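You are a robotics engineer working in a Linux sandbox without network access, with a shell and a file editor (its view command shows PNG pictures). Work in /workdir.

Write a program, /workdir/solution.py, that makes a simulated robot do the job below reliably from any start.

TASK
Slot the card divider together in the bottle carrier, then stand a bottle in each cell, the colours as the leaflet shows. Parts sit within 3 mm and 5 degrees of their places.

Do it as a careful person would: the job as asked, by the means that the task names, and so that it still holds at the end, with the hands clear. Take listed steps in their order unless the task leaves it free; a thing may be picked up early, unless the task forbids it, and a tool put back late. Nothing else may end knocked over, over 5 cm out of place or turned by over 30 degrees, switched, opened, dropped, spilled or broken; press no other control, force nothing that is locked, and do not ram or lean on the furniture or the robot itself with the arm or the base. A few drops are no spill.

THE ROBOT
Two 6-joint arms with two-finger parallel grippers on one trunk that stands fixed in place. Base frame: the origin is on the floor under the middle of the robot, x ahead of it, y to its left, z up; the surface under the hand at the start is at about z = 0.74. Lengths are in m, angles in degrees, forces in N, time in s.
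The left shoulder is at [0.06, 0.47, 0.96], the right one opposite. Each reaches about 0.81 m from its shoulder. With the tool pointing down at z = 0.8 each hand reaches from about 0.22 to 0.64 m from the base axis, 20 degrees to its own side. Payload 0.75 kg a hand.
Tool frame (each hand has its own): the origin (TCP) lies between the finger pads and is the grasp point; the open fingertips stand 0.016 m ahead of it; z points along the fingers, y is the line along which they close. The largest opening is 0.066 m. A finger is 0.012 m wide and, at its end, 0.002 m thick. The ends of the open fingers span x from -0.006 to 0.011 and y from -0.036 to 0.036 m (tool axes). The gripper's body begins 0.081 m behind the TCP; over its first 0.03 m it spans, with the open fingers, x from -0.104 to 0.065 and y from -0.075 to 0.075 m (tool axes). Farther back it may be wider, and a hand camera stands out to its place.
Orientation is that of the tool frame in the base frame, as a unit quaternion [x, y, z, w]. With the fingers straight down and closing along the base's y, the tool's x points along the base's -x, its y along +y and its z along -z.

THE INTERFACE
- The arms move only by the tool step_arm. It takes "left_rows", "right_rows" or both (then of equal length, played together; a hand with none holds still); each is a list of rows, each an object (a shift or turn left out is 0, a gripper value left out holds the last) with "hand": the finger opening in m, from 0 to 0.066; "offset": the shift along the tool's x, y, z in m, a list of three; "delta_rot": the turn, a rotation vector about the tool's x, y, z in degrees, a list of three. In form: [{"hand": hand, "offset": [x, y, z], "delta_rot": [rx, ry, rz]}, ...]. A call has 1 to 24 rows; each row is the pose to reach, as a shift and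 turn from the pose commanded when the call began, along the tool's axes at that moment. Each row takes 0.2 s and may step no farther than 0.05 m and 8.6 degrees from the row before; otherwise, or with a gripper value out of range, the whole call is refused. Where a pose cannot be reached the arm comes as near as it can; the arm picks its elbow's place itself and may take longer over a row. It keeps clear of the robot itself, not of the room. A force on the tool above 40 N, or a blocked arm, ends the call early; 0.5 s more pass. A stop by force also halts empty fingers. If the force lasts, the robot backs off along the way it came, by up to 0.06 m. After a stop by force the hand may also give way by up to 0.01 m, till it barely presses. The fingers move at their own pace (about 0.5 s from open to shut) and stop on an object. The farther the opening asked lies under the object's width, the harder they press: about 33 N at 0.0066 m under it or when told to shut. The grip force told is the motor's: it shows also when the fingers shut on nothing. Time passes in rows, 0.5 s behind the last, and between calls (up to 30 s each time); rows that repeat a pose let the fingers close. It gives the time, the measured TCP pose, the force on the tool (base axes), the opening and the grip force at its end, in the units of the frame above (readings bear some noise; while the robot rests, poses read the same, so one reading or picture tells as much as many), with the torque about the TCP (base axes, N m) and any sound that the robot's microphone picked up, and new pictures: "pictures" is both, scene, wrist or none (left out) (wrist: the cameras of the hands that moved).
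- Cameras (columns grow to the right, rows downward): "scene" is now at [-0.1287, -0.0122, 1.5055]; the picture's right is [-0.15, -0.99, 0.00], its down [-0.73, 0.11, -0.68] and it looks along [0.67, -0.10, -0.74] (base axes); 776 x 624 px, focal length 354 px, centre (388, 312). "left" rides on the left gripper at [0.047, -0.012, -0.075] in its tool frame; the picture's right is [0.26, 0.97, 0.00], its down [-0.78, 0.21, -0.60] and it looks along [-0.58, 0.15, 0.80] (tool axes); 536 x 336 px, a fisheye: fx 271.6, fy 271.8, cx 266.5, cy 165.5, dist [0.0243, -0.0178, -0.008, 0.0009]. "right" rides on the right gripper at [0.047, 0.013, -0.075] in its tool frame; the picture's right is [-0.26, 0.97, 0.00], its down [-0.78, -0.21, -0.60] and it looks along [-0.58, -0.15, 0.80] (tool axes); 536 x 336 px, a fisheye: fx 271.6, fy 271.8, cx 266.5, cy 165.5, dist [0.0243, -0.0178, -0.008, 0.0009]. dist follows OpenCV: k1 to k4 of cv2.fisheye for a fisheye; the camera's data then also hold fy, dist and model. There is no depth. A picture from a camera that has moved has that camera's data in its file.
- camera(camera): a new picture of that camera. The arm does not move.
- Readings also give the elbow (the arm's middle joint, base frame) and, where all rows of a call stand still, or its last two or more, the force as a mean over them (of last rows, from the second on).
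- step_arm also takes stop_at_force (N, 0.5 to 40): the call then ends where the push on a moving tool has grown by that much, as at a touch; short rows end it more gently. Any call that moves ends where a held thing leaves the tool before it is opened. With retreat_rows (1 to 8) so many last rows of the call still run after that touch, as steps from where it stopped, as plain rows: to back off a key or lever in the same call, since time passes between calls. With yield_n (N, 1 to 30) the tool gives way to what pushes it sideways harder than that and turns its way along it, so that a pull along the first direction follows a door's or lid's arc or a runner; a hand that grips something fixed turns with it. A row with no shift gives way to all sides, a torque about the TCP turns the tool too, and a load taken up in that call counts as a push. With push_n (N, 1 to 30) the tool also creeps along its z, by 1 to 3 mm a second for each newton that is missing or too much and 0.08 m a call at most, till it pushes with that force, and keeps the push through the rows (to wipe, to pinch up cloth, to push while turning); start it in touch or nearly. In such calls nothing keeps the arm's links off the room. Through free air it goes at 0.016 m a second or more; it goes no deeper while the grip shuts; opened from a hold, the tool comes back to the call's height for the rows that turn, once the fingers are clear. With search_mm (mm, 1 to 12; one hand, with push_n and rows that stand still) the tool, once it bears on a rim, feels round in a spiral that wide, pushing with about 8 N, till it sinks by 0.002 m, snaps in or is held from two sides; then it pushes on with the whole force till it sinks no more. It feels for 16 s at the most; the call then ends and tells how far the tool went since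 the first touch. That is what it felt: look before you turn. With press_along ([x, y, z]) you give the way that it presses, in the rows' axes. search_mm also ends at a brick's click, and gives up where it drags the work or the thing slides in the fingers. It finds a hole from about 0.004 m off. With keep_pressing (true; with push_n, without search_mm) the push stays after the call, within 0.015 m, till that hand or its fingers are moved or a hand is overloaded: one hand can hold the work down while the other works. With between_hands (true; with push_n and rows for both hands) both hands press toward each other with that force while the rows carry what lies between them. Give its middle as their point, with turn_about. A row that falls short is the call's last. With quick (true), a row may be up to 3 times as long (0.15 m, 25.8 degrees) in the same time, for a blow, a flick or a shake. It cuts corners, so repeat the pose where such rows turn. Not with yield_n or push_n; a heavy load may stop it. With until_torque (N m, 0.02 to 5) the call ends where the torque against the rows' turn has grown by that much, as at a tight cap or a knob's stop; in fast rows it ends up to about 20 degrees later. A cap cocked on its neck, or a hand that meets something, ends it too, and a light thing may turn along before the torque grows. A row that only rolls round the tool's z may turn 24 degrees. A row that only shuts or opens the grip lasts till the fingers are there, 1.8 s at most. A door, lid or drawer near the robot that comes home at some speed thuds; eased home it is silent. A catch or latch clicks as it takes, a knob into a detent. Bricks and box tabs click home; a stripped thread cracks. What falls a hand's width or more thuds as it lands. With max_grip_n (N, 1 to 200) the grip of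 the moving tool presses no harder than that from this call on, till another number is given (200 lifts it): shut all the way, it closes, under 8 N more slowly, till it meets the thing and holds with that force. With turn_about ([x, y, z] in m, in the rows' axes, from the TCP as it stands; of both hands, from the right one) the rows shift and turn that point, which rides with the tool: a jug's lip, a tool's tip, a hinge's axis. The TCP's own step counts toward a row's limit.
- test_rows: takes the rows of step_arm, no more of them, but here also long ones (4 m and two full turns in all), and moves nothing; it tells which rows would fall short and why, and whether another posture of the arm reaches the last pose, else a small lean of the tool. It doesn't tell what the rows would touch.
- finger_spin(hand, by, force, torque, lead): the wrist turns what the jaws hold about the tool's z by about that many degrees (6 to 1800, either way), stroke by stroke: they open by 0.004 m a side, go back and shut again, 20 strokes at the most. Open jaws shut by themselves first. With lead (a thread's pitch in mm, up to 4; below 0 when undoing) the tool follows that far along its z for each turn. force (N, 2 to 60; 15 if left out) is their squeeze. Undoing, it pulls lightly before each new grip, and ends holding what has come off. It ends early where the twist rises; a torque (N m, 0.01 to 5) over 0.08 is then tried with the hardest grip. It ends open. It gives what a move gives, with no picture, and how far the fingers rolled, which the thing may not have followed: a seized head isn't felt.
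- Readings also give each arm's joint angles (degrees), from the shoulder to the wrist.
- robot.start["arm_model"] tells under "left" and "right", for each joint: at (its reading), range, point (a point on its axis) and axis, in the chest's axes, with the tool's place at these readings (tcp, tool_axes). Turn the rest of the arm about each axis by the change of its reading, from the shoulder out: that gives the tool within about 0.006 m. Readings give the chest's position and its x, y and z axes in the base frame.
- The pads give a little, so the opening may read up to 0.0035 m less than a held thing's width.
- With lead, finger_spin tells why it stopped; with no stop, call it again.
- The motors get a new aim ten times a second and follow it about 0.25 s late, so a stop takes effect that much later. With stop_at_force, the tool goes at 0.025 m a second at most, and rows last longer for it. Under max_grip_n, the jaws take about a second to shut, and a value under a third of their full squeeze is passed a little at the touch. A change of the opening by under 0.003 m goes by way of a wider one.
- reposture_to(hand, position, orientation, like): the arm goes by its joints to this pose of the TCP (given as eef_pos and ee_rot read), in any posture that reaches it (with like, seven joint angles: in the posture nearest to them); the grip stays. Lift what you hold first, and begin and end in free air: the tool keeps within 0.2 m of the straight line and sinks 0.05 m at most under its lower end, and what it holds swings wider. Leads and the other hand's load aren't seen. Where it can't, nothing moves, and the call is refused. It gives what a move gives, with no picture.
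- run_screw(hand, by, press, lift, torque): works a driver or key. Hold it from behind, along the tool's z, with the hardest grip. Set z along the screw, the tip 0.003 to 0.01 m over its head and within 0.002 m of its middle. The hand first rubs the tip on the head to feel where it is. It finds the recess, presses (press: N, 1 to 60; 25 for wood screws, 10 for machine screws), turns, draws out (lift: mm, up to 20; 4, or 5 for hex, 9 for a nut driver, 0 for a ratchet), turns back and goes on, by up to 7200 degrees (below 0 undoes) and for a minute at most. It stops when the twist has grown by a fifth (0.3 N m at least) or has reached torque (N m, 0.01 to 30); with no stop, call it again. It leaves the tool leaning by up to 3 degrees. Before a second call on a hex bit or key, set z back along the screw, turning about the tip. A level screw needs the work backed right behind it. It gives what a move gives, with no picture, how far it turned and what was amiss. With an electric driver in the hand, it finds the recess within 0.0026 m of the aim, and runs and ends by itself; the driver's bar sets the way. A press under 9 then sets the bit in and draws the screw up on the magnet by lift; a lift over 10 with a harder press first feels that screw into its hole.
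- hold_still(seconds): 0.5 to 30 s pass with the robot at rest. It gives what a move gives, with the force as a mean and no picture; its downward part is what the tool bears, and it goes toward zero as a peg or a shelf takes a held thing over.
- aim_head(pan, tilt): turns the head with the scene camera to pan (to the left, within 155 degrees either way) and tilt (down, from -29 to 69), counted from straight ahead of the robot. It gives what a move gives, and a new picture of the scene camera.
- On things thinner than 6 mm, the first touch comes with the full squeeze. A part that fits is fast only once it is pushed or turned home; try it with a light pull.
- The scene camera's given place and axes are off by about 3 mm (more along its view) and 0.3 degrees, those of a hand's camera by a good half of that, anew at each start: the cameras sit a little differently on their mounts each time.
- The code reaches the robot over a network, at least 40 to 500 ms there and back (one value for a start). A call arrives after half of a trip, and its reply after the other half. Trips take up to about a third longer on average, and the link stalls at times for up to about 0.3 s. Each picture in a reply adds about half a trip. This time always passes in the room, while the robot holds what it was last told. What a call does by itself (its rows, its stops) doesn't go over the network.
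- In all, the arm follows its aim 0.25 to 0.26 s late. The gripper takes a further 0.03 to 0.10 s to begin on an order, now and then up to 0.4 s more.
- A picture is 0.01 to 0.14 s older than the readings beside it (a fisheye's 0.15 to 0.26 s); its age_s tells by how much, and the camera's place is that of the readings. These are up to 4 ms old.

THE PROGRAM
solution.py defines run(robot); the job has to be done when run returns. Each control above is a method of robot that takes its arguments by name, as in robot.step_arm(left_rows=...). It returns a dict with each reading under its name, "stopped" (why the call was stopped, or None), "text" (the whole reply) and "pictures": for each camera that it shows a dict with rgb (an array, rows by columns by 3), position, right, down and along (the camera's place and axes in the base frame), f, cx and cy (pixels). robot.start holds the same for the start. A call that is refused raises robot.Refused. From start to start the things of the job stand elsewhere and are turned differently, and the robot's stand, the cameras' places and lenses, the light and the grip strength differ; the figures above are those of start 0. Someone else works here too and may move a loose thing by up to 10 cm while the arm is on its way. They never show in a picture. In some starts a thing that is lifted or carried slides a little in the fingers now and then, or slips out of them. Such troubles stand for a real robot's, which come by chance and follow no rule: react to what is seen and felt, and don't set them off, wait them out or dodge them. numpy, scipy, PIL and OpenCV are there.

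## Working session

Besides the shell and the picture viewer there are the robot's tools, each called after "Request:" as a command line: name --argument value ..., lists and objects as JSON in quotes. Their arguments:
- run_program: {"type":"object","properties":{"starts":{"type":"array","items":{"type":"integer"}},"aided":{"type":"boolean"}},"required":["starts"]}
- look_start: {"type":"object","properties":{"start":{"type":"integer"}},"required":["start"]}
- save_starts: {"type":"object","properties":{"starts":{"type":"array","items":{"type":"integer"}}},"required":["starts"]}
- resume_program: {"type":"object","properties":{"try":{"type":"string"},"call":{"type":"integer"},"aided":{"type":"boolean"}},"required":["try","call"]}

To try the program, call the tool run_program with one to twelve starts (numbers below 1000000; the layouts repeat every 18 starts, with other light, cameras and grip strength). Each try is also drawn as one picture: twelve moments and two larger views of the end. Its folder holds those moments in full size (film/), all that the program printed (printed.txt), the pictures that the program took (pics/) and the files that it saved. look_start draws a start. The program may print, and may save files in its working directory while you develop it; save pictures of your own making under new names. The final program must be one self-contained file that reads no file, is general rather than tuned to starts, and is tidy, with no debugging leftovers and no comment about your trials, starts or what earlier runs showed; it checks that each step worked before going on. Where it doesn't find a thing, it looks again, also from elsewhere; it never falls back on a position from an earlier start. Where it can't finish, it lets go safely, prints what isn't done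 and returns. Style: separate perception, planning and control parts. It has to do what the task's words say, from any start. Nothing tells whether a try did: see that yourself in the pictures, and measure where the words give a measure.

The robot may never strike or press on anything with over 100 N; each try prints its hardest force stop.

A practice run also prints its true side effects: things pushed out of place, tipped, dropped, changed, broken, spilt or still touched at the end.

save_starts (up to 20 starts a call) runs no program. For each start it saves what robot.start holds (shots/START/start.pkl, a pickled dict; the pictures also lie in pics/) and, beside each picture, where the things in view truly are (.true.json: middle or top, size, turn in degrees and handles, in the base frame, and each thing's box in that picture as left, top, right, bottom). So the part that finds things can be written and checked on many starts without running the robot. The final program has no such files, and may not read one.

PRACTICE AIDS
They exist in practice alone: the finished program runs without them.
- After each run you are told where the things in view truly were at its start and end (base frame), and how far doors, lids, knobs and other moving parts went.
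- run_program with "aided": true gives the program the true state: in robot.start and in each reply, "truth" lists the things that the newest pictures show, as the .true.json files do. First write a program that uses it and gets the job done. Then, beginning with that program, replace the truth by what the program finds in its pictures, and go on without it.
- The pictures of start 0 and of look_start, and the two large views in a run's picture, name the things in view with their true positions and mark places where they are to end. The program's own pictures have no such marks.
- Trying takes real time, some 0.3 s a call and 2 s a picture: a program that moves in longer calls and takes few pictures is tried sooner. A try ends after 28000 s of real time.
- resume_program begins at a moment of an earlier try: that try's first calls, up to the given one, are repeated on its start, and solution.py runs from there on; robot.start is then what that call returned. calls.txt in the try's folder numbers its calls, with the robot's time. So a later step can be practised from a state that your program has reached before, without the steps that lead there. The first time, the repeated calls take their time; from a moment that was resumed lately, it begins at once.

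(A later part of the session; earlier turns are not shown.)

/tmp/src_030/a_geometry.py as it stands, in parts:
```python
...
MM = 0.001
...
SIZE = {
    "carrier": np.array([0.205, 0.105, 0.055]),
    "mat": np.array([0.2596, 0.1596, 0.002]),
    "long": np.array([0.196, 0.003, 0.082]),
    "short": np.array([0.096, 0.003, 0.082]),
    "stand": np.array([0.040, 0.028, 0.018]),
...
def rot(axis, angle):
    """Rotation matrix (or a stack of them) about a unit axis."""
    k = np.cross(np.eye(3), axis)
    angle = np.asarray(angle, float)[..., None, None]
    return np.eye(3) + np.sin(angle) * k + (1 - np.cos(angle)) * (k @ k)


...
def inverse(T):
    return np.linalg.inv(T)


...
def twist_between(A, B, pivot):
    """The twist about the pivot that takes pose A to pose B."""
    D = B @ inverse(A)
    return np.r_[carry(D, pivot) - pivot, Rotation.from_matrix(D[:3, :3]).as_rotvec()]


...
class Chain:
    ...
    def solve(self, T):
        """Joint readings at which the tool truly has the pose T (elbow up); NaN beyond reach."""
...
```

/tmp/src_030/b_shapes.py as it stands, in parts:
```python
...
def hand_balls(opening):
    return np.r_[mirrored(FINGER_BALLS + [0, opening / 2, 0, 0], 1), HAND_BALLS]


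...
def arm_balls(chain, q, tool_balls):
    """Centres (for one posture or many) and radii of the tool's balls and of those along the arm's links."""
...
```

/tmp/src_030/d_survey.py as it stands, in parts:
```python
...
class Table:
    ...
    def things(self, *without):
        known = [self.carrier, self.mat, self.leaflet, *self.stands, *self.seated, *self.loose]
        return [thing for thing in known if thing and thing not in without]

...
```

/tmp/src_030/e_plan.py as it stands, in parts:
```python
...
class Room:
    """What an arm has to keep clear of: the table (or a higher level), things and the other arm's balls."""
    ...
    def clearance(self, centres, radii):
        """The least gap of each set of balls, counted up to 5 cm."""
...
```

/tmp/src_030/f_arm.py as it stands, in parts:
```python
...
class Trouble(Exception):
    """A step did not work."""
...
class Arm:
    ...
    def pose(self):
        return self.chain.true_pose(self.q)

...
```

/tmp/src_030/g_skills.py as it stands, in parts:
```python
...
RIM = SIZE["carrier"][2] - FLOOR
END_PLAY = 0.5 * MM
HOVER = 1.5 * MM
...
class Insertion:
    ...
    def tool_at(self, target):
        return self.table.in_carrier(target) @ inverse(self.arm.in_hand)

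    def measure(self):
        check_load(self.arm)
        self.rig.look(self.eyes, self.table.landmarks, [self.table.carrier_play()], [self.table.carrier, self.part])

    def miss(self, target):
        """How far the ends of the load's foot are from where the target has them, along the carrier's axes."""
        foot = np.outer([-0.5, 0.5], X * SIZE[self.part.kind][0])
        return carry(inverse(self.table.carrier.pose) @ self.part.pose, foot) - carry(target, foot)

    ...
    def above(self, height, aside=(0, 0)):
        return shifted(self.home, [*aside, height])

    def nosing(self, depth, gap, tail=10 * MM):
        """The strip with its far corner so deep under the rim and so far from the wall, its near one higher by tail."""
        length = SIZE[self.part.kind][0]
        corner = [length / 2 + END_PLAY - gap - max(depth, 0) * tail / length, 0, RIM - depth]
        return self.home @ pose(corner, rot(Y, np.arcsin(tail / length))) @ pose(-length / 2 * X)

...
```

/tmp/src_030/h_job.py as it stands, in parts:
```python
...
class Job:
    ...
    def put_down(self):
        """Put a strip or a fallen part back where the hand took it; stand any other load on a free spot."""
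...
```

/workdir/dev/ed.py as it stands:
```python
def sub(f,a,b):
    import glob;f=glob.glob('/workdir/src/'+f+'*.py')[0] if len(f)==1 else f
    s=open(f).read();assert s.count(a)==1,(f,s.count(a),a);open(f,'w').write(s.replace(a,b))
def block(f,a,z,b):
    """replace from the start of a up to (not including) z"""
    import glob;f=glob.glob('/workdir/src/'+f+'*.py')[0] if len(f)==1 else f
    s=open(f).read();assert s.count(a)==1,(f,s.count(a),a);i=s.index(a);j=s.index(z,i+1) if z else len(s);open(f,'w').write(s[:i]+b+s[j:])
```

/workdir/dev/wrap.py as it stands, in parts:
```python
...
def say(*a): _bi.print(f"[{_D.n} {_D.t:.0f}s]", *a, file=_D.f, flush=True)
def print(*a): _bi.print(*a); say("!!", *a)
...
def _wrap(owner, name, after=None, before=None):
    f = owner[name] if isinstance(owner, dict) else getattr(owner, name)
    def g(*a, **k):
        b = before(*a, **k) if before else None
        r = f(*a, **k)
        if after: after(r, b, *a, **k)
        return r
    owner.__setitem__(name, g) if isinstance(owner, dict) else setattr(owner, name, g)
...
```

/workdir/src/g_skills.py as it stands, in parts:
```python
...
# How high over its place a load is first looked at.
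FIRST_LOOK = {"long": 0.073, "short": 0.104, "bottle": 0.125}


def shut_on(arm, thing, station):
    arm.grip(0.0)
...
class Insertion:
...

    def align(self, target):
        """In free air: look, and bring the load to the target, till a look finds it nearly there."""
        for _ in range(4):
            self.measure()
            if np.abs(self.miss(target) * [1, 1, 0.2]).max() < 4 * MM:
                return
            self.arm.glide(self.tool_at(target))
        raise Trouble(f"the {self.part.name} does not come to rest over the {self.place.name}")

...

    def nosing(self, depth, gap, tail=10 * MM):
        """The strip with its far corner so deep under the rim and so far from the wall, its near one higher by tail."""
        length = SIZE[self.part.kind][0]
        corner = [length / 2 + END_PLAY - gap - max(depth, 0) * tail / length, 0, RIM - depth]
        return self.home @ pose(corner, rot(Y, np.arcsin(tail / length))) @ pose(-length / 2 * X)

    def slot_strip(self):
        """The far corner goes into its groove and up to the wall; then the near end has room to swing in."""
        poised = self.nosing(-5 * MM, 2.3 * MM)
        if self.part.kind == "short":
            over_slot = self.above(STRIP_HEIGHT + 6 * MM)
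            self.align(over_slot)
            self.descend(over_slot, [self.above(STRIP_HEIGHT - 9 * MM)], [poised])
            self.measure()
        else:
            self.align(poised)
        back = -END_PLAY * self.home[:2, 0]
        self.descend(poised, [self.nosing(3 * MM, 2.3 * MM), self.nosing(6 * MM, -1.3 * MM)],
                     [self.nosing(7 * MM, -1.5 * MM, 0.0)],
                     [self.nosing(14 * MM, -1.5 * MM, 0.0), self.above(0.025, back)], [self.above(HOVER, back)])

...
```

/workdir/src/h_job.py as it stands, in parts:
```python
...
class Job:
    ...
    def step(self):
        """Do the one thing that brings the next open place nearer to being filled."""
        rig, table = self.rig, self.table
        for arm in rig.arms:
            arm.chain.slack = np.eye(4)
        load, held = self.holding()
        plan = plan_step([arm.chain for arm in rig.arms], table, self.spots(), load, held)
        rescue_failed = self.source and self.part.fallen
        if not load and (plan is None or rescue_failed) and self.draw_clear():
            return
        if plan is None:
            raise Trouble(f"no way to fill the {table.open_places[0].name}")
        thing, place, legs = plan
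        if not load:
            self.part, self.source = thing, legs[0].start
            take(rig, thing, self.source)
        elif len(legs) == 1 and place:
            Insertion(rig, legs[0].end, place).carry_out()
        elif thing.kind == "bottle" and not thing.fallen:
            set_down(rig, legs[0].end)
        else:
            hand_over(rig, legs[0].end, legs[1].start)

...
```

Request:
run_program --starts '[316,106,109,320,323,325,208,321,322,324]' --aided true

```text
start 316: the program ran to its end; ended at 1679 s after 1103 calls; force stops 0; side effects: none; picture: runs/031_start316/film.png
truly, at the start (base frame, m): long divider strip middle [0.64, 0.23, 0.781], turned -90.0 degrees; short divider strip middle [0.5, 0.15, 0.781], turned 0.0 degrees; short divider strip middle [0.5, 0.22, 0.781], turned 0.0 degrees; short divider strip middle [0.5, 0.29, 0.781], turned 0.0 degrees; miniature bottle middle [0.549, -0.342, 0.809], turned -122.0 degrees; miniature bottle middle [0.638, -0.557, 0.809], turned 147.0 degrees; miniature bottle middle [0.397, -0.512, 0.809], turned -106.0 degrees; miniature bottle middle [0.642, -0.232, 0.809], turned 165.0 degrees; miniature bottle middle [0.686, -0.109, 0.809], turned 98.0 degrees; miniature bottle middle [0.508, -0.427, 0.809], turned 166.0 degrees; miniature bottle middle [0.382, -0.351, 0.809], turned -114.0 degrees; miniature bottle middle [0.426, -0.208, 0.809], turned 79.0 degrees; bottle carrier middle [0.515, -0.05, 0.769], turned -90.0 degrees
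truly, at the end (base frame, m): long divider strip middle [0.519, -0.051, 0.787], turned -86.0 degrees; short divider strip middle [0.52, -0.05, 0.787], turned -176.0 degrees; short divider strip middle [0.523, -0.1, 0.787], turned -176.0 degrees; short divider strip middle [0.516, 0.0, 0.787], turned 4.0 degrees; miniature bottle middle [0.549, -0.342, 0.809], turned -122.0 degrees; miniature bottle middle [0.638, -0.557, 0.809], turned 147.0 degrees; miniature bottle middle [0.397, -0.512, 0.809], turned -106.0 degrees; miniature bottle middle [0.642, -0.232, 0.809], turned 165.0 degrees; miniature bottle middle [0.686, -0.109, 0.809], turned 98.0 degrees; miniature bottle middle [0.508, -0.427, 0.809], turned 166.0 degrees; miniature bottle middle [0.382, -0.351, 0.809], turned -114.0 degrees; miniature bottle middle [0.426, -0.208, 0.809], turned 79.0 degrees
Trouble: the short strip is blocked on its way into the middle slot.
Trouble: the short strip is blocked on its way into the left slot.
DIVIDER OK
Not done: nothing sits in the back cell 2, back cell 3, back cell 1, back cell 4, front cell 2, front cell 3, front cell 1, front cell 4.

start 106: the program ran to its end; ended at 1113 s after 668 calls; force stops 0; side effects: none; picture: runs/031_start106/film.png
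truly, at the start (base frame, m): long divider strip middle [0.59, 0.28, 0.781], turned -90.0 degrees; short divider strip middle [0.45, 0.2, 0.781], turned 0.0 degrees; short divider strip middle [0.45, 0.27, 0.781], turned 0.0 degrees; short divider strip middle [0.45, 0.34, 0.781], turned 0.0 degrees; miniature bottle middle [0.577, 0.08, 0.809], turned 77.0 degrees; miniature bottle middle [0.545, -0.503, 0.809], turned -25.0 degrees; miniature bottle middle [0.452, -0.551, 0.809], turned -74.0 degrees; miniature bottle middle [0.642, -0.195, 0.809], turned 69.0 degrees; miniature bottle middle [0.56, -0.253, 0.809], turned -34.0 degrees; miniature bottle middle [0.383, -0.254, 0.809], turned 126.0 degrees; miniature bottle middle [0.237, -0.274, 0.809], turned -14.0 degrees; miniature bottle middle [0.624, -0.065, 0.809], turned 20.0 degrees; bottle carrier middle [0.465, 0.0, 0.769], turned -90.0 degrees
truly, at the end (base frame, m): long divider strip middle [0.461, 0.001, 0.787], turned -89.0 degrees; short divider strip middle [0.461, 0.001, 0.787], turned 1.0 degrees; short divider strip middle [0.462, -0.049, 0.787], turned 1.0 degrees; short divider strip middle [0.46, 0.051, 0.787], turned -179.0 degrees; miniature bottle middle [0.577, 0.08, 0.809], turned 77.0 degrees; miniature bottle middle [0.545, -0.503, 0.809], turned -25.0 degrees; miniature bottle middle [0.452, -0.551, 0.809], turned -74.0 degrees; miniature bottle middle [0.642, -0.195, 0.809], turned 69.0 degrees; miniature bottle middle [0.56, -0.253, 0.809], turned -34.0 degrees; miniature bottle middle [0.383, -0.254, 0.809], turned 126.0 degrees; miniature bottle middle [0.237, -0.274, 0.809], turned -14.0 degrees; miniature bottle middle [0.624, -0.065, 0.809], turned 20.0 degrees
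DIVIDER OK
Not done: nothing sits in the back cell 2, back cell 3, back cell 1, back cell 4, front cell 2, front cell 3, front cell 1, front cell 4.

start 109: the program ran to its end; ended at 1213 s after 677 calls; force stops 0; side effects: none; picture: runs/031_start109/film.png
truly, at the start (base frame, m): long divider strip middle [0.59, 0.28, 0.781], turned -90.0 degrees; short divider strip middle [0.45, 0.2, 0.781], turned 0.0 degrees; short divider strip middle [0.45, 0.27, 0.781], turned 0.0 degrees; short divider strip middle [0.45, 0.34, 0.781], turned 0.0 degrees; miniature bottle middle [0.588, -0.142, 0.809], turned -107.0 degrees; miniature bottle middle [0.33, -0.125, 0.809], turned -29.0 degrees; miniature bottle middle [0.419, -0.222, 0.809], turned 77.0 degrees; miniature bottle middle [0.596, -0.074, 0.809], turned -4.0 degrees; miniature bottle middle [0.384, -0.506, 0.809], turned -108.0 degrees; miniature bottle middle [0.4, -0.383, 0.809], turned 31.0 degrees; miniature bottle middle [0.54, -0.284, 0.809], turned 173.0 degrees; miniature bottle middle [0.498, -0.191, 0.809], turned 0.0 degrees; bottle carrier middle [0.465, 0.0, 0.769], turned -90.0 degrees
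truly, at the end (base frame, m): long divider strip middle [0.454, 0.011, 0.787], turned -91.0 degrees; short divider strip middle [0.454, 0.011, 0.787], turned -1.0 degrees; short divider strip middle [0.454, -0.039, 0.787], turned -1.0 degrees; short divider strip middle [0.454, 0.061, 0.787], turned 179.0 degrees; miniature bottle middle [0.588, -0.142, 0.809], turned -107.0 degrees; miniature bottle middle [0.33, -0.125, 0.809], turned -29.0 degrees; miniature bottle middle [0.419, -0.222, 0.809], turned 77.0 degrees; miniature bottle middle [0.596, -0.074, 0.809], turned -4.0 degrees; miniature bottle middle [0.384, -0.506, 0.809], turned -108.0 degrees; miniature bottle middle [0.4, -0.383, 0.809], turned 31.0 degrees; miniature bottle middle [0.54, -0.284, 0.809], turned 173.0 degrees; miniature bottle middle [0.498, -0.191, 0.809], turned 0.0 degrees
DIVIDER OK
Not done: nothing sits in the back cell 2, back cell 3, back cell 1, back cell 4, front cell 2, front cell 3, front cell 1, front cell 4.

start 320: the program ran to its end; ended at 1102 s after 697 calls; force stops 0; side effects: none; picture: runs/031_start320/film.png
truly, at the start (base frame, m): long divider strip middle [0.59, 0.38, 0.781], turned -90.0 degrees; short divider strip middle [0.45, 0.3, 0.781], turned 0.0 degrees; short divider strip middle [0.45, 0.37, 0.781], turned 0.0 degrees; short divider strip middle [0.45, 0.44, 0.781], turned 0.0 degrees; miniature bottle middle [0.337, -0.144, 0.809], turned -52.0 degrees; miniature bottle middle [0.451, -0.34, 0.809], turned 89.0 degrees; miniature bottle middle [0.306, 0.089, 0.809], turned 36.0 degrees; miniature bottle middle [0.519, -0.109, 0.809], turned -94.0 degrees; miniature bottle middle [0.597, 0.024, 0.809], turned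 -89.0 degrees; miniature bottle middle [0.246, -0.223, 0.809], turned 91.0 degrees; miniature bottle middle [0.684, -0.221, 0.809], turned 92.0 degrees; miniature bottle middle [0.583, -0.219, 0.809], turned -16.0 degrees; bottle carrier middle [0.465, 0.1, 0.769], turned -90.0 degrees
truly, at the end (base frame, m): long divider strip middle [0.454, 0.118, 0.787], turned -93.0 degrees; short divider strip middle [0.454, 0.118, 0.787], turned -4.0 degrees; short divider strip middle [0.451, 0.069, 0.787], turned -3.0 degrees; short divider strip middle [0.456, 0.169, 0.787], turned 177.0 degrees; miniature bottle middle [0.337, -0.144, 0.809], turned -52.0 degrees; miniature bottle middle [0.451, -0.34, 0.809], turned 89.0 degrees; miniature bottle middle [0.307, 0.089, 0.809], turned 37.0 degrees; miniature bottle middle [0.519, -0.109, 0.809], turned -94.0 degrees; miniature bottle middle [0.597, 0.024, 0.809], turned -89.0 degrees; miniature bottle middle [0.246, -0.223, 0.809], turned 91.0 degrees; miniature bottle middle [0.684, -0.221, 0.809], turned 92.0 degrees; miniature bottle middle [0.583, -0.219, 0.809], turned -16.0 degrees
DIVIDER OK
Not done: nothing sits in the back cell 2, back cell 3, back cell 1, back cell 4, front cell 2, front cell 3, front cell 1, front cell 4.

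start 323: the program ran to its end; ended at 961 s after 659 calls; force stops 0; side effects: none; picture: runs/031_start323/film.png
truly, at the start (base frame, m): long divider strip middle [0.64, 0.28, 0.781], turned -90.0 degrees; short divider strip middle [0.5, 0.2, 0.781], turned 0.0 degrees; short divider strip middle [0.5, 0.27, 0.781], turned 0.0 degrees; short divider strip middle [0.5, 0.34, 0.781], turned 0.0 degrees; miniature bottle middle [0.649, -0.026, 0.809], turned -48.0 degrees; miniature bottle middle [0.624, -0.476, 0.809], turned -143.0 degrees; miniature bottle middle [0.357, -0.009, 0.809], turned 47.0 degrees; miniature bottle middle [0.496, -0.294, 0.809], turned 13.0 degrees; miniature bottle middle [0.598, -0.314, 0.809], turned 173.0 degrees; miniature bottle middle [0.546, -0.199, 0.809], turned 113.0 degrees; miniature bottle middle [0.341, -0.31, 0.809], turned 108.0 degrees; miniature bottle middle [0.647, 0.052, 0.809], turned -17.0 degrees; bottle carrier middle [0.515, 0.0, 0.769], turned -90.0 degrees
truly, at the end (base frame, m): long divider strip middle [0.508, 0.0, 0.787], turned -87.0 degrees; short divider strip middle [0.508, 0.0, 0.787], turned 3.0 degrees; short divider strip middle [0.51, -0.05, 0.787], turned 3.0 degrees; short divider strip middle [0.505, 0.05, 0.787], turned -178.0 degrees; miniature bottle middle [0.649, -0.026, 0.809], turned -48.0 degrees; miniature bottle middle [0.624, -0.476, 0.809], turned -143.0 degrees; miniature bottle middle [0.258, -0.12, 0.809], turned 48.0 degrees; miniature bottle middle [0.496, -0.294, 0.809], turned 13.0 degrees; miniature bottle middle [0.598, -0.314, 0.809], turned 173.0 degrees; miniature bottle middle [0.546, -0.199, 0.809], turned 113.0 degrees; miniature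 bottle middle [0.341, -0.31, 0.809], turned 108.0 degrees; miniature bottle middle [0.647, 0.052, 0.809], turned -17.0 degrees
DIVIDER OK
Not done: nothing sits in the back cell 2, back cell 3, back cell 1, back cell 4, front cell 2, front cell 3, front cell 1, front cell 4.

start 325: the program ran to its end; ended at 1046 s after 634 calls; force stops 0; side effects: none; picture: runs/031_start325/film.png
truly, at the start (base frame, m): long divider strip middle [0.59, 0.28, 0.781], turned -90.0 degrees; short divider strip middle [0.45, 0.2, 0.781], turned 0.0 degrees; short divider strip middle [0.45, 0.27, 0.781], turned 0.0 degrees; short divider strip middle [0.45, 0.34, 0.781], turned 0.0 degrees; miniature bottle middle [0.588, -0.142, 0.809], turned -107.0 degrees; miniature bottle middle [0.33, -0.125, 0.809], turned -29.0 degrees; miniature bottle middle [0.419, -0.223, 0.809], turned 77.0 degrees; miniature bottle middle [0.596, -0.074, 0.809], turned -4.0 degrees; miniature bottle middle [0.384, -0.506, 0.809], turned -108.0 degrees; miniature bottle middle [0.4, -0.383, 0.809], turned 31.0 degrees; miniature bottle middle [0.54, -0.284, 0.809], turned 173.0 degrees; miniature bottle middle [0.498, -0.191, 0.809], turned 0.0 degrees; bottle carrier middle [0.465, 0.0, 0.769], turned -90.0 degrees
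truly, at the end (base frame, m): long divider strip middle [0.446, 0.015, 0.787], turned -89.0 degrees; short divider strip middle [0.446, 0.015, 0.787], turned 1.0 degrees; short divider strip middle [0.446, -0.035, 0.787], turned 1.0 degrees; short divider strip middle [0.444, 0.066, 0.787], turned -179.0 degrees; miniature bottle middle [0.588, -0.142, 0.809], turned -107.0 degrees; miniature bottle middle [0.33, -0.125, 0.809], turned -29.0 degrees; miniature bottle middle [0.419, -0.223, 0.809], turned 77.0 degrees; miniature bottle middle [0.596, -0.074, 0.809], turned -4.0 degrees; miniature bottle middle [0.384, -0.506, 0.809], turned -108.0 degrees; miniature bottle middle [0.4, -0.383, 0.809], turned 31.0 degrees; miniature bottle middle [0.54, -0.284, 0.809], turned 173.0 degrees; miniature bottle middle [0.498, -0.191, 0.809], turned 0.0 degrees
DIVIDER OK
Not done: nothing sits in the back cell 2, back cell 3, back cell 1, back cell 4, front cell 2, front cell 3, front cell 1, front cell 4.

start 208: the program ran to its end; ended at 1044 s after 727 calls; force stops 0; side effects: none; picture: runs/031_start208/film.png
truly, at the start (base frame, m): long divider strip middle [0.64, 0.23, 0.781], turned -90.0 degrees; short divider strip middle [0.5, 0.15, 0.781], turned 0.0 degrees; short divider strip middle [0.5, 0.22, 0.781], turned 0.0 degrees; short divider strip middle [0.5, 0.29, 0.781], turned 0.0 degrees; miniature bottle middle [0.549, -0.342, 0.809], turned -122.0 degrees; miniature bottle middle [0.638, -0.557, 0.809], turned 147.0 degrees; miniature bottle middle [0.397, -0.512, 0.809], turned -106.0 degrees; miniature bottle middle [0.642, -0.232, 0.809], turned 165.0 degrees; miniature bottle middle [0.686, -0.109, 0.809],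 turned 98.0 degrees; miniature bottle middle [0.508, -0.427, 0.809], turned 166.0 degrees; miniature bottle middle [0.382, -0.351, 0.809], turned -114.0 degrees; miniature bottle middle [0.426, -0.208, 0.809], turned 79.0 degrees; bottle carrier middle [0.515, -0.05, 0.769], turned -90.0 degrees
truly, at the end (base frame, m): long divider strip middle [0.511, -0.06, 0.787], turned -87.0 degrees; short divider strip middle [0.511, -0.061, 0.787], turned 3.0 degrees; short divider strip middle [0.514, -0.111, 0.787], turned -177.0 degrees; short divider strip middle [0.508, -0.01, 0.787], turned 3.0 degrees; miniature bottle middle [0.549, -0.342, 0.809], turned -122.0 degrees; miniature bottle middle [0.638, -0.557, 0.809], turned 147.0 degrees; miniature bottle middle [0.397, -0.512, 0.809], turned -106.0 degrees; miniature bottle middle [0.642, -0.232, 0.809], turned 165.0 degrees; miniature bottle middle [0.686, -0.109, 0.809], turned 98.0 degrees; miniature bottle middle [0.508, -0.427, 0.809], turned 166.0 degrees; miniature bottle middle [0.382, -0.351, 0.809], turned -114.0 degrees; miniature bottle middle [0.426, -0.208, 0.809], turned 79.0 degrees
DIVIDER OK
Not done: nothing sits in the back cell 2, back cell 3, back cell 1, back cell 4, front cell 2, front cell 3, front cell 1, front cell 4.

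start 321: the program ran to its end; ended at 1187 s after 649 calls; force stops 0; side effects: none; picture: runs/031_start321/film.png
truly, at the start (base frame, m): long divider strip middle [0.69, 0.28, 0.781], turned -90.0 degrees; short divider strip middle [0.55, 0.2, 0.781], turned 0.0 degrees; short divider strip middle [0.55, 0.27, 0.781], turned 0.0 degrees; short divider strip middle [0.55, 0.34, 0.781], turned 0.0 degrees; miniature bottle middle [0.624, -0.464, 0.809], turned 99.0 degrees; miniature bottle middle [0.635, -0.232, 0.809], turned -171.0 degrees; miniature bottle middle [0.354, -0.246, 0.809], turned -6.0 degrees; miniature bottle middle [0.363, -0.348, 0.809], turned 115.0 degrees; miniature bottle middle [0.699, -0.052, 0.809], turned -17.0 degrees; miniature bottle middle [0.534, -0.223, 0.809], turned 54.0 degrees; miniature bottle middle [0.362, -0.114, 0.809], turned 116.0 degrees; miniature bottle middle [0.735, 0.127, 0.809], turned 161.0 degrees; bottle carrier middle [0.565, 0.0, 0.769], turned -90.0 degrees
truly, at the end (base frame, m): long divider strip middle [0.566, -0.004, 0.787], turned -89.0 degrees; short divider strip middle [0.566, -0.004, 0.787], turned 1.0 degrees; short divider strip middle [0.567, -0.055, 0.787], turned -179.0 degrees; short divider strip middle [0.565, 0.046, 0.787], turned 1.0 degrees; miniature bottle middle [0.624, -0.464, 0.809], turned 99.0 degrees; miniature bottle middle [0.635, -0.232, 0.809], turned -171.0 degrees; miniature bottle middle [0.354, -0.246, 0.809], turned -6.0 degrees; miniature bottle middle [0.363, -0.348, 0.809], turned 115.0 degrees; miniature bottle middle [0.699, -0.052, 0.809], turned -17.0 degrees; miniature bottle middle [0.534, -0.223, 0.809], turned 54.0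 degrees; miniature bottle middle [0.362, -0.114, 0.809], turned 116.0 degrees; miniature bottle middle [0.735, 0.127, 0.809], turned 161.0 degrees
DIVIDER OK
Not done: nothing sits in the back cell 2, back cell 3, back cell 1, back cell 4, front cell 2, front cell 3, front cell 1, front cell 4.

start 322: the program ran to its end; ended at 1047 s after 640 calls; force stops 0; side effects: none; picture: runs/031_start322/film.png
truly, at the start (base frame, m): long divider strip middle [0.59, 0.28, 0.781], turned -90.0 degrees; short divider strip middle [0.45, 0.2, 0.781], turned 0.0 degrees; short divider strip middle [0.45, 0.27, 0.781], turned 0.0 degrees; short divider strip middle [0.45, 0.34, 0.781], turned 0.0 degrees; miniature bottle middle [0.577, 0.08, 0.809], turned 77.0 degrees; miniature bottle middle [0.545, -0.503, 0.809], turned -25.0 degrees; miniature bottle middle [0.452, -0.551, 0.809], turned -74.0 degrees; miniature bottle middle [0.642, -0.195, 0.809], turned 69.0 degrees; miniature bottle middle [0.56, -0.253, 0.809], turned -34.0 degrees; miniature bottle middle [0.383, -0.254, 0.809], turned 126.0 degrees; miniature bottle middle [0.237, -0.274, 0.809], turned -14.0 degrees; miniature bottle middle [0.624, -0.065, 0.809], turned 20.0 degrees; bottle carrier middle [0.465, 0.0, 0.769], turned -90.0 degrees; leaflet middle [0.795, 0.005, 0.873], turned -93.0 degrees
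truly, at the end (base frame, m): long divider strip middle [0.463, 0.003, 0.787], turned -90.0 degrees; short divider strip middle [0.463, 0.003, 0.787], turned 0.0 degrees; short divider strip middle [0.463, -0.047, 0.787], turned 0.0 degrees; short divider strip middle [0.462, 0.053, 0.787], turned -179.0 degrees; miniature bottle middle [0.577, 0.08, 0.809], turned 77.0 degrees; miniature bottle middle [0.545, -0.503, 0.809], turned -25.0 degrees; miniature bottle middle [0.452, -0.551, 0.809], turned -74.0 degrees; miniature bottle middle [0.642, -0.195, 0.809], turned 69.0 degrees; miniature bottle middle [0.56, -0.253, 0.809], turned -34.0 degrees; miniature bottle middle [0.383, -0.254, 0.809], turned 126.0 degrees; miniature bottle middle [0.237, -0.274, 0.809], turned -14.0 degrees; miniature bottle middle [0.624, -0.065, 0.809], turned 20.0 degrees
DIVIDER OK
Not done: nothing sits in the back cell 2, back cell 3, back cell 1, back cell 4, front cell 2, front cell 3, front cell 1, front cell 4.

start 324: the program ran to its end; ended at 908 s after 632 calls; force stops 0; side effects: none; picture: runs/031_start324/film.png
truly, at the start (base frame, m): long divider strip middle [0.59, 0.28, 0.781], turned -90.0 degrees; short divider strip middle [0.45, 0.2, 0.781], turned 0.0 degrees; short divider strip middle [0.45, 0.27, 0.781], turned 0.0 degrees; short divider strip middle [0.45, 0.34, 0.781], turned 0.0 degrees; miniature bottle middle [0.623, -0.017, 0.809], turned 0.0 degrees; miniature bottle middle [0.443, -0.308, 0.809], turned -84.0 degrees; miniature bottle middle [0.475, -0.397, 0.809], turned -82.0 degrees; miniature bottle middle [0.536, -0.238, 0.809], turned -70.0 degrees; miniature bottle middle [0.635, -0.168, 0.809], turned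 117.0 degrees; miniature bottle middle [0.262, -0.214, 0.809], turned 23.0 degrees; miniature bottle middle [0.356, -0.423, 0.809], turned -129.0 degrees; miniature bottle middle [0.293, -0.337, 0.809], turned 124.0 degrees; bottle carrier middle [0.465, 0.0, 0.769], turned -90.0 degrees
truly, at the end (base frame, m): long divider strip middle [0.462, 0.002, 0.787], turned -90.0 degrees; short divider strip middle [0.463, 0.002, 0.787], turned 0.0 degrees; short divider strip middle [0.462, -0.048, 0.787], turned 0.0 degrees; short divider strip middle [0.462, 0.052, 0.787], turned 0.0 degrees; miniature bottle middle [0.623, -0.017, 0.809], turned 0.0 degrees; miniature bottle middle [0.443, -0.308, 0.809], turned -84.0 degrees; miniature bottle middle [0.475, -0.397, 0.809], turned -82.0 degrees; miniature bottle middle [0.536, -0.238, 0.809], turned -70.0 degrees; miniature bottle middle [0.635, -0.168, 0.809], turned 117.0 degrees; miniature bottle middle [0.262, -0.214, 0.809], turned 23.0 degrees; miniature bottle middle [0.356, -0.423, 0.809], turned -129.0 degrees; miniature bottle middle [0.293, -0.337, 0.809], turned 124.0 degrees
DIVIDER OK
Not done: nothing sits in the back cell 2, back cell 3, back cell 1, back cell 4, front cell 2, front cell 3, front cell 1, front cell 4.
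```

```bash
cd /workdir && cat > dev/nose.py <<'E'
import sys,glob,re,collections,numpy as np
R=collections.defaultdict(list)
for f in sorted(glob.glob(f'/workdir/runs/{sys.argv[1]}_*/trace.txt')):
    cur=None;row=[]
    for l in open(f):
        if 'TRIAL' in l: cur=dict(v=l.split()[-1],re=[],n=l.split()[0][1:],run=f[-13:-10],z=[])
        elif cur is None: continue
        elif 'RETRIES' in l: cur['re'].append((int(l.split()[-1]),int(l.split()[-2])//5))
        elif ' miss ' in l: cur['z'].append(max(float(x.split()[-1]) for x in re.findall(r'\[([^\]]*)\]',l)[1:]))
        elif 'RESULT' in l:
            cur['ok']=l.split()[-2]=='True';cur['d']=float(l.split()[-1]);R[cur['v']].append(cur)
            row.append(cur['v']+('' if cur['ok'] else '!'+cur['n'])+''.join(f"({a}x{b}@{cur['n']})" for a,b in cur['re']));cur=None
    print(f[-13:-10],*row)
for v,r in sorted(R.items()):
    print(v,len(r),'failed',sum(not c['ok'] for c in r),'retried',sum(bool(c['re']) for c in r),collections.Counter(a for c in r for a,b in c['re']),'drag mean %.1f max %.1f'%(np.mean([c['d'] for c in r]),max(c['d'] for c in r)))
E
python3 dev/nose.py 031
```

```text
106 A B C D E A B B C(62x1@275)(46x2@275) D E(46x1@326) A B(46x1@368) C(46x1@391) D B(46x2@440) E A B C(46x1@546) D(46x1@569) E(46x1@592) A B(29x1@634)
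109 A B(46x1@132) C D(29x1@173) E(46x1@196) A(29x1@219) B(46x1@243) B C D E A B(46x1@382) C(46x1@405) D B(46x1@450) E(46x1@500) A B C D E(46x2@596)(29x1@596) A B
208 A B!135 C(46x1@170) D E(46x3@211) A B!263 B(46x1@302) C D E(46x2@403) A(29x1@431) B(46x1@455) C D B(46x1@514) E A B(46x2@596) C D E A B
316 A B C D E(46x3@184) A B C(29x1@313) D E(46x2@354) A B!401 C(29x1@436) D B(46x1@477) E!540 A B(46x1@594) C D E A B B(46x1@730) C(46x1@753) D E A B(46x1@831) C(46x2@854)(29x1@854) D E A B!984 C D E B
320 A B C!156 D E A B(46x1@246) B C D!330 E!367 A(6x1@404) B C(46x2@446) D(46x1@474) B E A B C D E A B
321 A B C D E A B B C D E A B C D B E A B(29x1@523) C D E A B
322 A B C D E A B B C(46x1@277) D E A B C(46x1@377) D B E(46x3@459) A B C D E(46x1@565) A B
323 A B C D E A B B(46x2@260) C D E(46x1@346) A B(46x1@388) C D B(46x1@451) E A B C D E A B
324 A B C D E(46x2@185) A B B C D E(46x1@326) A(48x1@349) B C D B E A B(46x1@507) C D E A B
325 A B C D(46x1@164) E A B(46x1@228) B C D(29x1@313) E A B C(46x1@391) D B E A B C D E A B
A 52 failed 0 retried 4 Counter({29: 2, 6: 1, 48: 1}) drag mean 0.6 max 1.2
B 73 failed 4 retried 22 Counter({46: 20, 29: 2}) drag mean 0.5 max 2.4
C 43 failed 1 retried 13 Counter({46: 11, 29: 3, 62: 1}) drag mean 0.5 max 1.9
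D 43 failed 1 retried 5 Counter({46: 3, 29: 2}) drag mean 0.4 max 1.8
E 43 failed 2 retried 14 Counter({46: 14, 29: 1}) drag mean 0.9 max 6.2
```

```bash
cd /workdir && grep -E "PLAN|!!" runs/031_start320/trace.txt | cut -c1-170; awk -F'[][ ]' '$2>=404 && $2<=425' runs/031_start320/trace.txt | sed -e 's/| carrier.*moved/ moved/' | cut -c1-200 | head -40; grep -n "306\|0.307" -c runs/031_start320/trace.txt; python3 - <<'E'
import pickle
for r in ('030','031'):
    s,log=pickle.load(open(f'runs/{r}_start320/log.pkl','rb'))
    last=None
    for i,(n,k,o) in enumerate(log):
        if isinstance(o,dict) and o.get('truth') and o.get('pictures'):
            for t in o['truth']:
                if 'miniature' in t['name'] and abs(t['centre'][1]-.089)<.02:
                    c=(t['centre'],t['yaw'],t['tilt'])
                    if c!=last: print(r,i,c);last=c
E
```

```text
[64 131s] PLAN 0.3s ('long strip', array([589.6, 377.2, 740. ]), 'long grooves', [('left', 35, 0.9)])
[75 165s] PLAN 0.1s ('long strip', array([588.2, 377.8, 901.2]), 'long grooves', [('left', 35, 0.5)])
[99 203s] PLAN 0.2s ('short strip', array([449.2, 296.8, 740. ]), 'middle slot', [('left', 12, 4.8)])
[111 231s] PLAN 0.0s ('short strip', array([447.2, 294.6, 899.5]), 'middle slot', [('left', 12, 1.7)])
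[292 491s] PLAN 0.4s ('short strip', array([448.8, 367.7, 740. ]), 'right slot', [('left', 12, 3.9)])
[302 513s] PLAN 0.0s ('short strip', array([444.2, 368.7, 900.4]), 'right slot', [('left', 12, 0.7)])
[520 820s] PLAN 0.1s ('short strip', array([449.1, 438.2, 740. ]), 'left slot', [('left', 28, 1.9)])
[532 846s] PLAN 0.0s ('short strip', array([446.9, 439.5, 901.5]), 'left slot', [('left', 28, 1.1)])
[690 1083s] !! DIVIDER OK
[697 1102s] !! Not done: nothing sits in the back cell 2, back cell 3, back cell 1, back cell 4, front cell 2, front cell 3, front cell 1, front cell 4.
[404 655s]   look True short strip [0.85, 0.51] err[-0.2 -0.1  0. ] lean 1.0/1  moved [-0.  -0.2  0.2 -0.   0.  -0. ] [-0.1 -0.3  0.1 -0.  -0.  -0. ] [-0.1  0.3  0.   0.   0.   0. ] [ 0.7 -0.3 -0.1  0
[404 655s] TRIAL A
[407 659s]   look True short strip [0.85, 0.58] err[ 0.3  0.2 -0.3] lean 1.8/1  moved [-0.   0.   0.1 -0.   0.   0. ] [-0.1 -0.3  0.1  0.  -0.  -0. ] [0. 0. 0. 0. 0. 0.] [-0.1 -0.  -0.3  0.  -0.8  0.2
[407 659s]       miss [ 0.   1.  14.7] [-1.   1.  17.7]
[408 663s]     mv l 7 [423.8  57.8 892.5] e [ 0.2  0.4  1.5  0.2 -0.3  0.3] F [0.3, -0.9, 1.0] q [-55.  35.  74.  24.  61. 119.]
[408 663s]       miss [-0.5  0.5  1.4] [-0.9  0.5  1.9]
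[409 665s]     mv l 4 [425.1  57.7 878.7] e [-2.3  0.9  0.4  0.3 -0.1 -0.1] F [-3.1, 4.1, -0.7] q [-54.  36.  73.  21.  61. 121.]
[409 665s]       miss [-1.1 -2.2  0.4] [-0.9 -2.2  0.6]
[412 666s]   look True short strip [0.74, 0.51] err[-0.1 -0.3 -0. ] lean 2.5/3  moved [ 0.2 -0.1 -0.1 -0.  -0.  -0. ] [-0.  -0.2  0.  -0.  -0.  -0. ] [-0.  0.  0.  0.  0. -0.] [-0.3 -0.1  0.1 -0.1  0.
[413 670s]     mv l 4 [429.   57.6 867.5] e [-2.3  0.2 -0.6  0.1 -0.1  0. ] F [-3.4, 3.1, 0.7] q [-54.  38.  73.  22.  59. 121.]
[413 670s]       miss [-0.2 -2.1 -0.6] [-0.3 -2.1 -0.4]
[414 671s]     mv l 3 [426.3  57.7 863.3] e [-1.   0.  -1.   0.1  0.1 -0.1] F [3.2, -4.1, -1.0] q [-55.  37.  76.  24.  57. 118.]
[414 671s]       miss [-0.1 -1.2 -0.9] [ 0.1 -1.2 -1.2]
[415 673s]     mv l 5 [424.3  57.8 844.3] e [-0.6  0.7 -0.  -0.1 -0.3  0.2] F [1.3, -0.4, 1.8] q [-55.  38.  78.  26.  54. 116.]
[415 673s]       miss [-0.4 -0.2 -0.1] [-0.7 -0.2  0.4]
[416 675s]     mv l 6 [424.3  57.8 820.8] e [-0.6 -0.5  6.9 -0.5 -0.2  0.2] F [-0.6, 0.2, 10.4] q [-55.  40.  78.  26.  51. 115.]
[416 675s]       miss [ 1.2 -0.3  6.9] [ 0.8 -0.3  7.3]
[417 676s]     mv l 4 [424.3  57.8 844.3] e [-0.8  0.7 -0.4 -0.1 -0.1  0.1] F [0.0, 0.7, -2.6] q [-55.  38.  78.  25.  54. 116.]
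[420 678s]   look True short strip [0.72, 0.54] err[-0.9  0.5 -0.3] lean 1.0/0  moved [ 0.   0.   0.4  0.   0.  -0. ] [-0.  -0.   0.1  0.  -0.   0. ] [-0.1  0.1  0.   0.   0.  -0.1] [-0.1  0.1  0.4  0
[421 682s]     mv l 6 [424.3  58.3 820.8] e [-1.  -1.   2.3  0.1 -0.2 -0. ] F [0.4, -0.5, 1.4] q [-55.  40.  79.  28.  51. 113.]
[421 682s]       miss [ 0.5 -0.6  2.2] [ 0.6 -0.6  2.6]
[421 682s] RETRIES short 5 6
[424 683s]   look True short strip [0.78, 0.74] err[-1.1 -0.3 -0.7] lean 0.3/1  moved [ 0.2 -0.1  0.2  0.  -0.   0. ] [-0.   0.   0.1 -0.  -0.   0. ] [0.2 0.1 0.  0.  0.  0.1] [-0.3 -0.   0.2  0.1  0.
[424 683s] RESULT A True 0.3
[425 689s]     mv l 13 [425.   57.9 923.3] e [-1.3  1.  -1.2  0.2  0.1 -0.4] F [-1.0, 0.3, -1.9] q [-55.  32.  73.  24.  63. 120.]
0
030 5 ([0.306, 0.089, 0.809], 36.0, 0)
030 129 ([0.306, 0.089, 0.809], 37.0, 0)
030 144 ([0.306, 0.088, 0.809], 37.0, 0)
031 5 ([0.306, 0.089, 0.809], 36.0, 0)
031 324 ([0.306, 0.09, 0.809], 37.0, 1)
031 328 ([0.306, 0.089, 0.809], 37.0, 0)
031 422 ([0.31, 0.089, 0.81], 37.0, 3)
031 426 ([0.306, 0.089, 0.809], 37.0, 0)
031 440 ([0.308, 0.089, 0.809], 37.0, 2)
031 444 ([0.306, 0.089, 0.809], 37.0, 0)
031 468 ([0.308, 0.089, 0.809], 37.0, 1)
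031 472 ([0.306, 0.089, 0.809], 37.0, 0)
031 491 ([0.307, 0.089, 0.809], 37.0, 1)
031 495 ([0.306, 0.089, 0.809], 37.0, 0)
031 509 ([0.307, 0.089, 0.809], 37.0, 0)
```

```bash
cd /workdir/dev && PYTHONPATH=.:$PYTHONPATH python3 - <<'E'
from ed import *
sub('g','''FIRST_LOOK = {"long": 0.073, "short": 0.104, "bottle": 0.125}
''','''FIRST_LOOK = {"long": 0.073, "short": 0.104, "bottle": 0.125}
# How much higher than its far end a strip's near end goes in. Tilted more, a short strip would wedge on the long one.
TAIL = {"long": 10 * MM, "short": 4 * MM}
''')
block('g','    def nosing(self','    def slot_strip','''    def nosing(self, depth, gap, tail=0.0):
        """The strip with its far corner so deep under the rim and so far from the wall, its near one higher by tail."""
        length = SIZE[self.part.kind][0]
        corner = [length / 2 + END_PLAY - gap - max(depth, 0) * tail / length, 0, RIM - depth]
        return self.home @ pose(corner, rot(Y, np.arcsin(tail / length))) @ pose(-length / 2 * X)

''')
sub('g','''        poised = self.nosing(-5 * MM, 2.3 * MM)
''','''        tail = TAIL[self.part.kind]
        poised = self.nosing(-5 * MM, 2.3 * MM, tail)
''')
sub('g','''[self.nosing(3 * MM, 2.3 * MM), self.nosing(6 * MM, -1.3 * MM)],
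                     [self.nosing(7 * MM, -1.5 * MM, 0.0)],
                     [self.nosing(14 * MM, -1.5 * MM, 0.0), self''','''[self.nosing(3 * MM, 2.3 * MM, tail), self.nosing(6 * MM, -1.3 * MM, tail)],
                     [self.nosing(7 * MM, -1.5 * MM)],
                     [self.nosing(14 * MM, -1.5 * MM), self''')
sub('g','''    def align(self, target):
        """In free air: look, and bring the load to the target, till a look finds it nearly there."""
        for _ in range(4):
            self.measure()
            if np.abs(self.miss(target) * [1, 1, 0.2]).max() < 4 * MM:
                return
''','''    def check_room(self):
        """Where the load has slid in the fingers, the hand will not stand as was planned."""
        chain = self.arm.chain
        q = chain.solve(self.tool_at(self.above(HOVER)))
        gap = Room(self.table.things(self.part)).clearance(*arm_balls(chain, q, hand_balls(self.opening)))
        if np.isnan(gap) or gap < 0:
            raise Trouble(f"the {self.arm.side} hand has no room at the {self.place.name}")

    def align(self, target):
        """In free air: look, and bring the load to the target, till a look finds it nearly there."""
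        for _ in range(4):
            self.measure()
            if np.abs(self.miss(target) * [1, 1, 0.2]).max() < 4 * MM:
                self.check_room()
                return
''')
sub('h','''        if plan is None:
            raise''','''        if plan is None:
            self.put_down()
            raise''')
E
cat >> wrap.py <<'E'
def _cr(ins):
    c = ins.arm.chain
    say("ROOM %.1f" % (Room(ins.table.things(ins.part)).clearance(*arm_balls(c, c.solve(ins.tool_at(ins.above(HOVER))), hand_balls(ins.opening))) / MM), ins.part.kind, twist_between(ins.station.grasp, inverse(ins.arm.in_hand), ins.station.grasp[:3, 3]) / _U)
_wrap(Insertion, "check_room", None, _cr)
E
cd .. && awk 'length>120' src/*.py; dev/build.sh; cat dev/replay.py; sed -n '/^class Table/,$p' src/d_survey.py
```

```text
2437 solution.py
"""replay.py RUN...: replays a run with its own solution.py and stores every locate()/take_stock() input in RUN/looks.pkl"""
import sys,pickle,cv2,types,numpy as np,os
class Stop(BaseException):pass
class Replay:
    class Refused(Exception):pass
    def __init__(s,run): s.run=run;s.start,s.log=pickle.load(open(run+'/log.pkl','rb'));s.i=0;s.n=0;s.names=sorted((f for f in os.listdir(run+'/pics') if f.endswith('png') and not f.startswith('000')),key=lambda f:int(f.split('_')[0]))
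    def __getattr__(s,name):
        def call(**k):
            if s.i>=min(len(s.log),int(os.environ.get("UPTO",99999))) or s.log[s.i][0]!=name: print('diverged',s.i,name);raise Stop
            o=s.log[s.i][2];s.i+=1
            if isinstance(o,str):raise s.Refused(o)
            s.n+=1;o=dict(o,pictures={c:dict(p) for c,p in o['pictures'].items()})
            for c,p in o['pictures'].items():
                f=f'/workdir/{s.run}/pics/'+s.names.pop(0);assert c in f;p['rgb']=cv2.imread(f)[...,::-1].copy();s.last=f
            return o
        return call
for run in sys.argv[1:]:
    m=types.ModuleType('sol');sys.modules['sol']=m;exec(compile(open(run+'/solution.py').read(),'sol','exec'),m.__dict__);R=Replay(run);out=[]
    vi=m.View.__init__
    def init(s,*a,vi=vi,**k):vi(s,*a,**k);s.file=R.last
    m.View.__init__=init
    def dump(x,ids):
        if isinstance(x,(list,tuple)):return [dump(y,ids) for y in x]
        if isinstance(x,m.Play):return dict(T='play',members=dump(x.members,ids),spread=x.spread.copy(),pivot=x.pivot.copy())
        if id(x) not in ids:
            ids[id(x)]=dict(T='thing',kind=x.kind,pose=x.pose.copy(),colour=x.colour) if isinstance(x,m.Thing) else dict(T='view',file=x.file,pose=x.pose.copy(),balls=x.balls,opening=x.opening,lens={k:v for k,v in vars(x.lens).items() if k!='masks'})
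        return ids[id(x)]
    loc=m.locate
    def locate(*a,loc=loc,**k):
        e=dict(n=R.n,what='look',args=dump(a[:5],{}),truth=list(m._D.fresh),carrier=dump(m._D.job.table.carrier,{}));e['ok']=loc(*a,**k);e['after']=dump(a[:5],{});out.append(e);return e['ok']
    m.locate=locate
    fp=m.Table.take_stock
    def take_stock(t,views,*a,fp=fp):
        out.append(dict(n=R.n,what='parts',args=dump([views,t.things(*t.loose),m._D.job.scene],{}),truth=[t for e in R.log[max(R.i-90,0):R.i] if isinstance(e[2],dict) for t in e[2].get('truth') or []]));return fp(t,views,*a)
    m.Table.take_stock=take_stock
    def plan_step(chains,t,*a,ps=m.plan_step):
        out.append(dict(n=R.n,what='plan',errors=[c.errors.copy() for c in chains],spots=a[0],table=dump([[t.carrier,t.mat or t.carrier,t.leaflet],t.stands,t.loose,[[p.part] if p.part else [] for p in t.places]],{}),colours=[p.colour for p in t.places]));return ps(chains,t,*a)
    m.plan_step=plan_step
    so=sys.stdout;sys.stdout=open(os.devnull,'w')
    try:m.run(R,'/tmp/replay.txt',None);sys.stdout=so
    except Stop:sys.stdout=so;print(run,'diverged at',R.n,'of',len(R.log))
    pickle.dump(out,open(run+'/looks.pkl','wb'));print(run,len(out),[e['n'] for e in out if not e.get('ok',1)])
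class Table:
    """What is known of the things on the table. The places are listed in the order of work."""

    def __init__(self):
        self.carrier = self.mat = self.leaflet = None
        self.stands, self.loose = [], []
        self.cells = [Place(f"{row} cell {column + 1}", "bottle", pose([(column - 1.5) * PITCH, y * PITCH, FLOOR]))
                      for row, y in (("front", -0.5), ("back", 0.5)) for column in range(4)]
        self.places = [Place("long grooves", "long", pose(FLOOR * Z))]
        self.places += [Place(f"{name} slot", "short", pose([x * PITCH, 0, FLOOR], rot(Z, np.pi / 2)))
                        for name, x in (("middle", 0), ("right", 1), ("left", -1))]
        self.places += [self.cells[k] for k in (5, 6, 4, 7, 1, 2, 0, 3)]

    @property
    def seated(self):
        return [place.part for place in self.places if place.part]

    @property
    def open_places(self):
        return [place for place in self.places if not place.part]

    @property
    def standing_bottles(self):
        return [part for part in self.loose if part.kind == "bottle" and not part.fallen]

    def things(self, *without):
        known = [self.carrier, self.mat, self.leaflet, *self.stands, *self.seated, *self.loose]
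        return [thing for thing in known if thing and thing not in without]

    def forget(self, part):
        self.loose = [other for other in self.loose if other is not part]

    def in_carrier(self, offset):
        return self.carrier.pose @ offset

    def carrier_play(self, shift=2 * MM, turn=0.7 * DEG):
        return sliding(self.carrier, shift, turn, self.seated)

    @property
    def landmarks(self):
        return [thing for thing in (self.carrier, self.mat) if thing]

    def misfit(self, part, place):
        """How far the part's middle is from where it belongs."""
        return np.linalg.norm(part.middle - replace(part, pose=self.in_carrier(place.offset)).middle)

    def sits_right(self, part, place, tolerance=PLACE_TOLERANCE):
        return self.misfit(part, place) <= tolerance and lean(part.pose) <= LEAN_TOLERANCE

    def find_fixtures(self, views):
        """Find the carrier, or follow it with what is in it, and the leaflet. Whether both were seen."""
        self.leaflet = self.leaflet or find_leaflet(views)
        if self.carrier:
            seen = locate(views, [self.carrier, *self.seated], [self.carrier_play(0.015, 4 * DEG)], self.things(),
                          [self.carrier])
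        else:
            seen = self.carrier = find_carrier(views)
            self.mat = self.carrier and find_mat(views, self.carrier)
        return bool(seen and self.leaflet)

    def take_stock(self, views, scene):
        """Keep the loose parts that the scene view still shows on the table, seek the others in the views, and read
        the leaflet if that is due."""
        parts = [part for part in self.loose if part.stands_on_table]
        self.loose = []
        others = self.things()
        parts = [part for part in parts
                 if likeness([scene], refined([scene], part, others), others) > LEAST_LIKENESS[part.kind]]
        parts += self.parts_in_open_places(views, scene)
        wanted = Counter(place.kind for place in self.open_places) - Counter(part.kind for part in parts)
        parts += find_standing(views, scene, wanted, self.things() + parts)
        if not self.cells[0].colour:
            colours = read_leaflet(views, self.leaflet, self.things(self.leaflet) + parts)
            for cell, colour in zip(self.cells, colours or []):
                cell.colour = colour
        for part in parts:
            places = [place for place in self.open_places if place.takes(part) and self.sits_right(part, place)]
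            if places:
                places[0].part = part
            elif any(place.takes(part) for place in self.lacking()):
                self.loose.append(part)
        self.stands = apart(self.stands + [Thing("stand", part.pose) for part in self.loose
                                           if part.kind in STRIPS and not overlaps(part, [self.carrier])], 0.02)

    def add_dropped(self, views, scene):
        """Look for the lacking parts among what lies about."""
        for place in self.lacking():
            if place.colour or place.kind in STRIPS:
                part = find_dropped(views, scene, place.kind, place.colour, self.things())
                self.loose += [part] if part else []

    def parts_in_open_places(self, views, scene):
        """The parts that stand in the carrier without being known to."""
        first, candidates = self.open_places[0], []
        for place in self.open_places if first.kind == "bottle" else [first]:
            part = Thing(place.kind, self.in_carrier(place.offset))
            if part.kind == "bottle":
                part.colour = cap_colour(nearest_views(views, part.top, self.things()), part, self.things()) or "clear"
            candidates.append(part)
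        return confirm(views, scene, candidates, self.things())

    def lacking(self):
        """The open places for which no loose part is known."""
        places = self.open_places
        for part in self.loose:
            places = [place for place in places if place is not next((p for p in places if p.takes(part)), None)]
        return places
```

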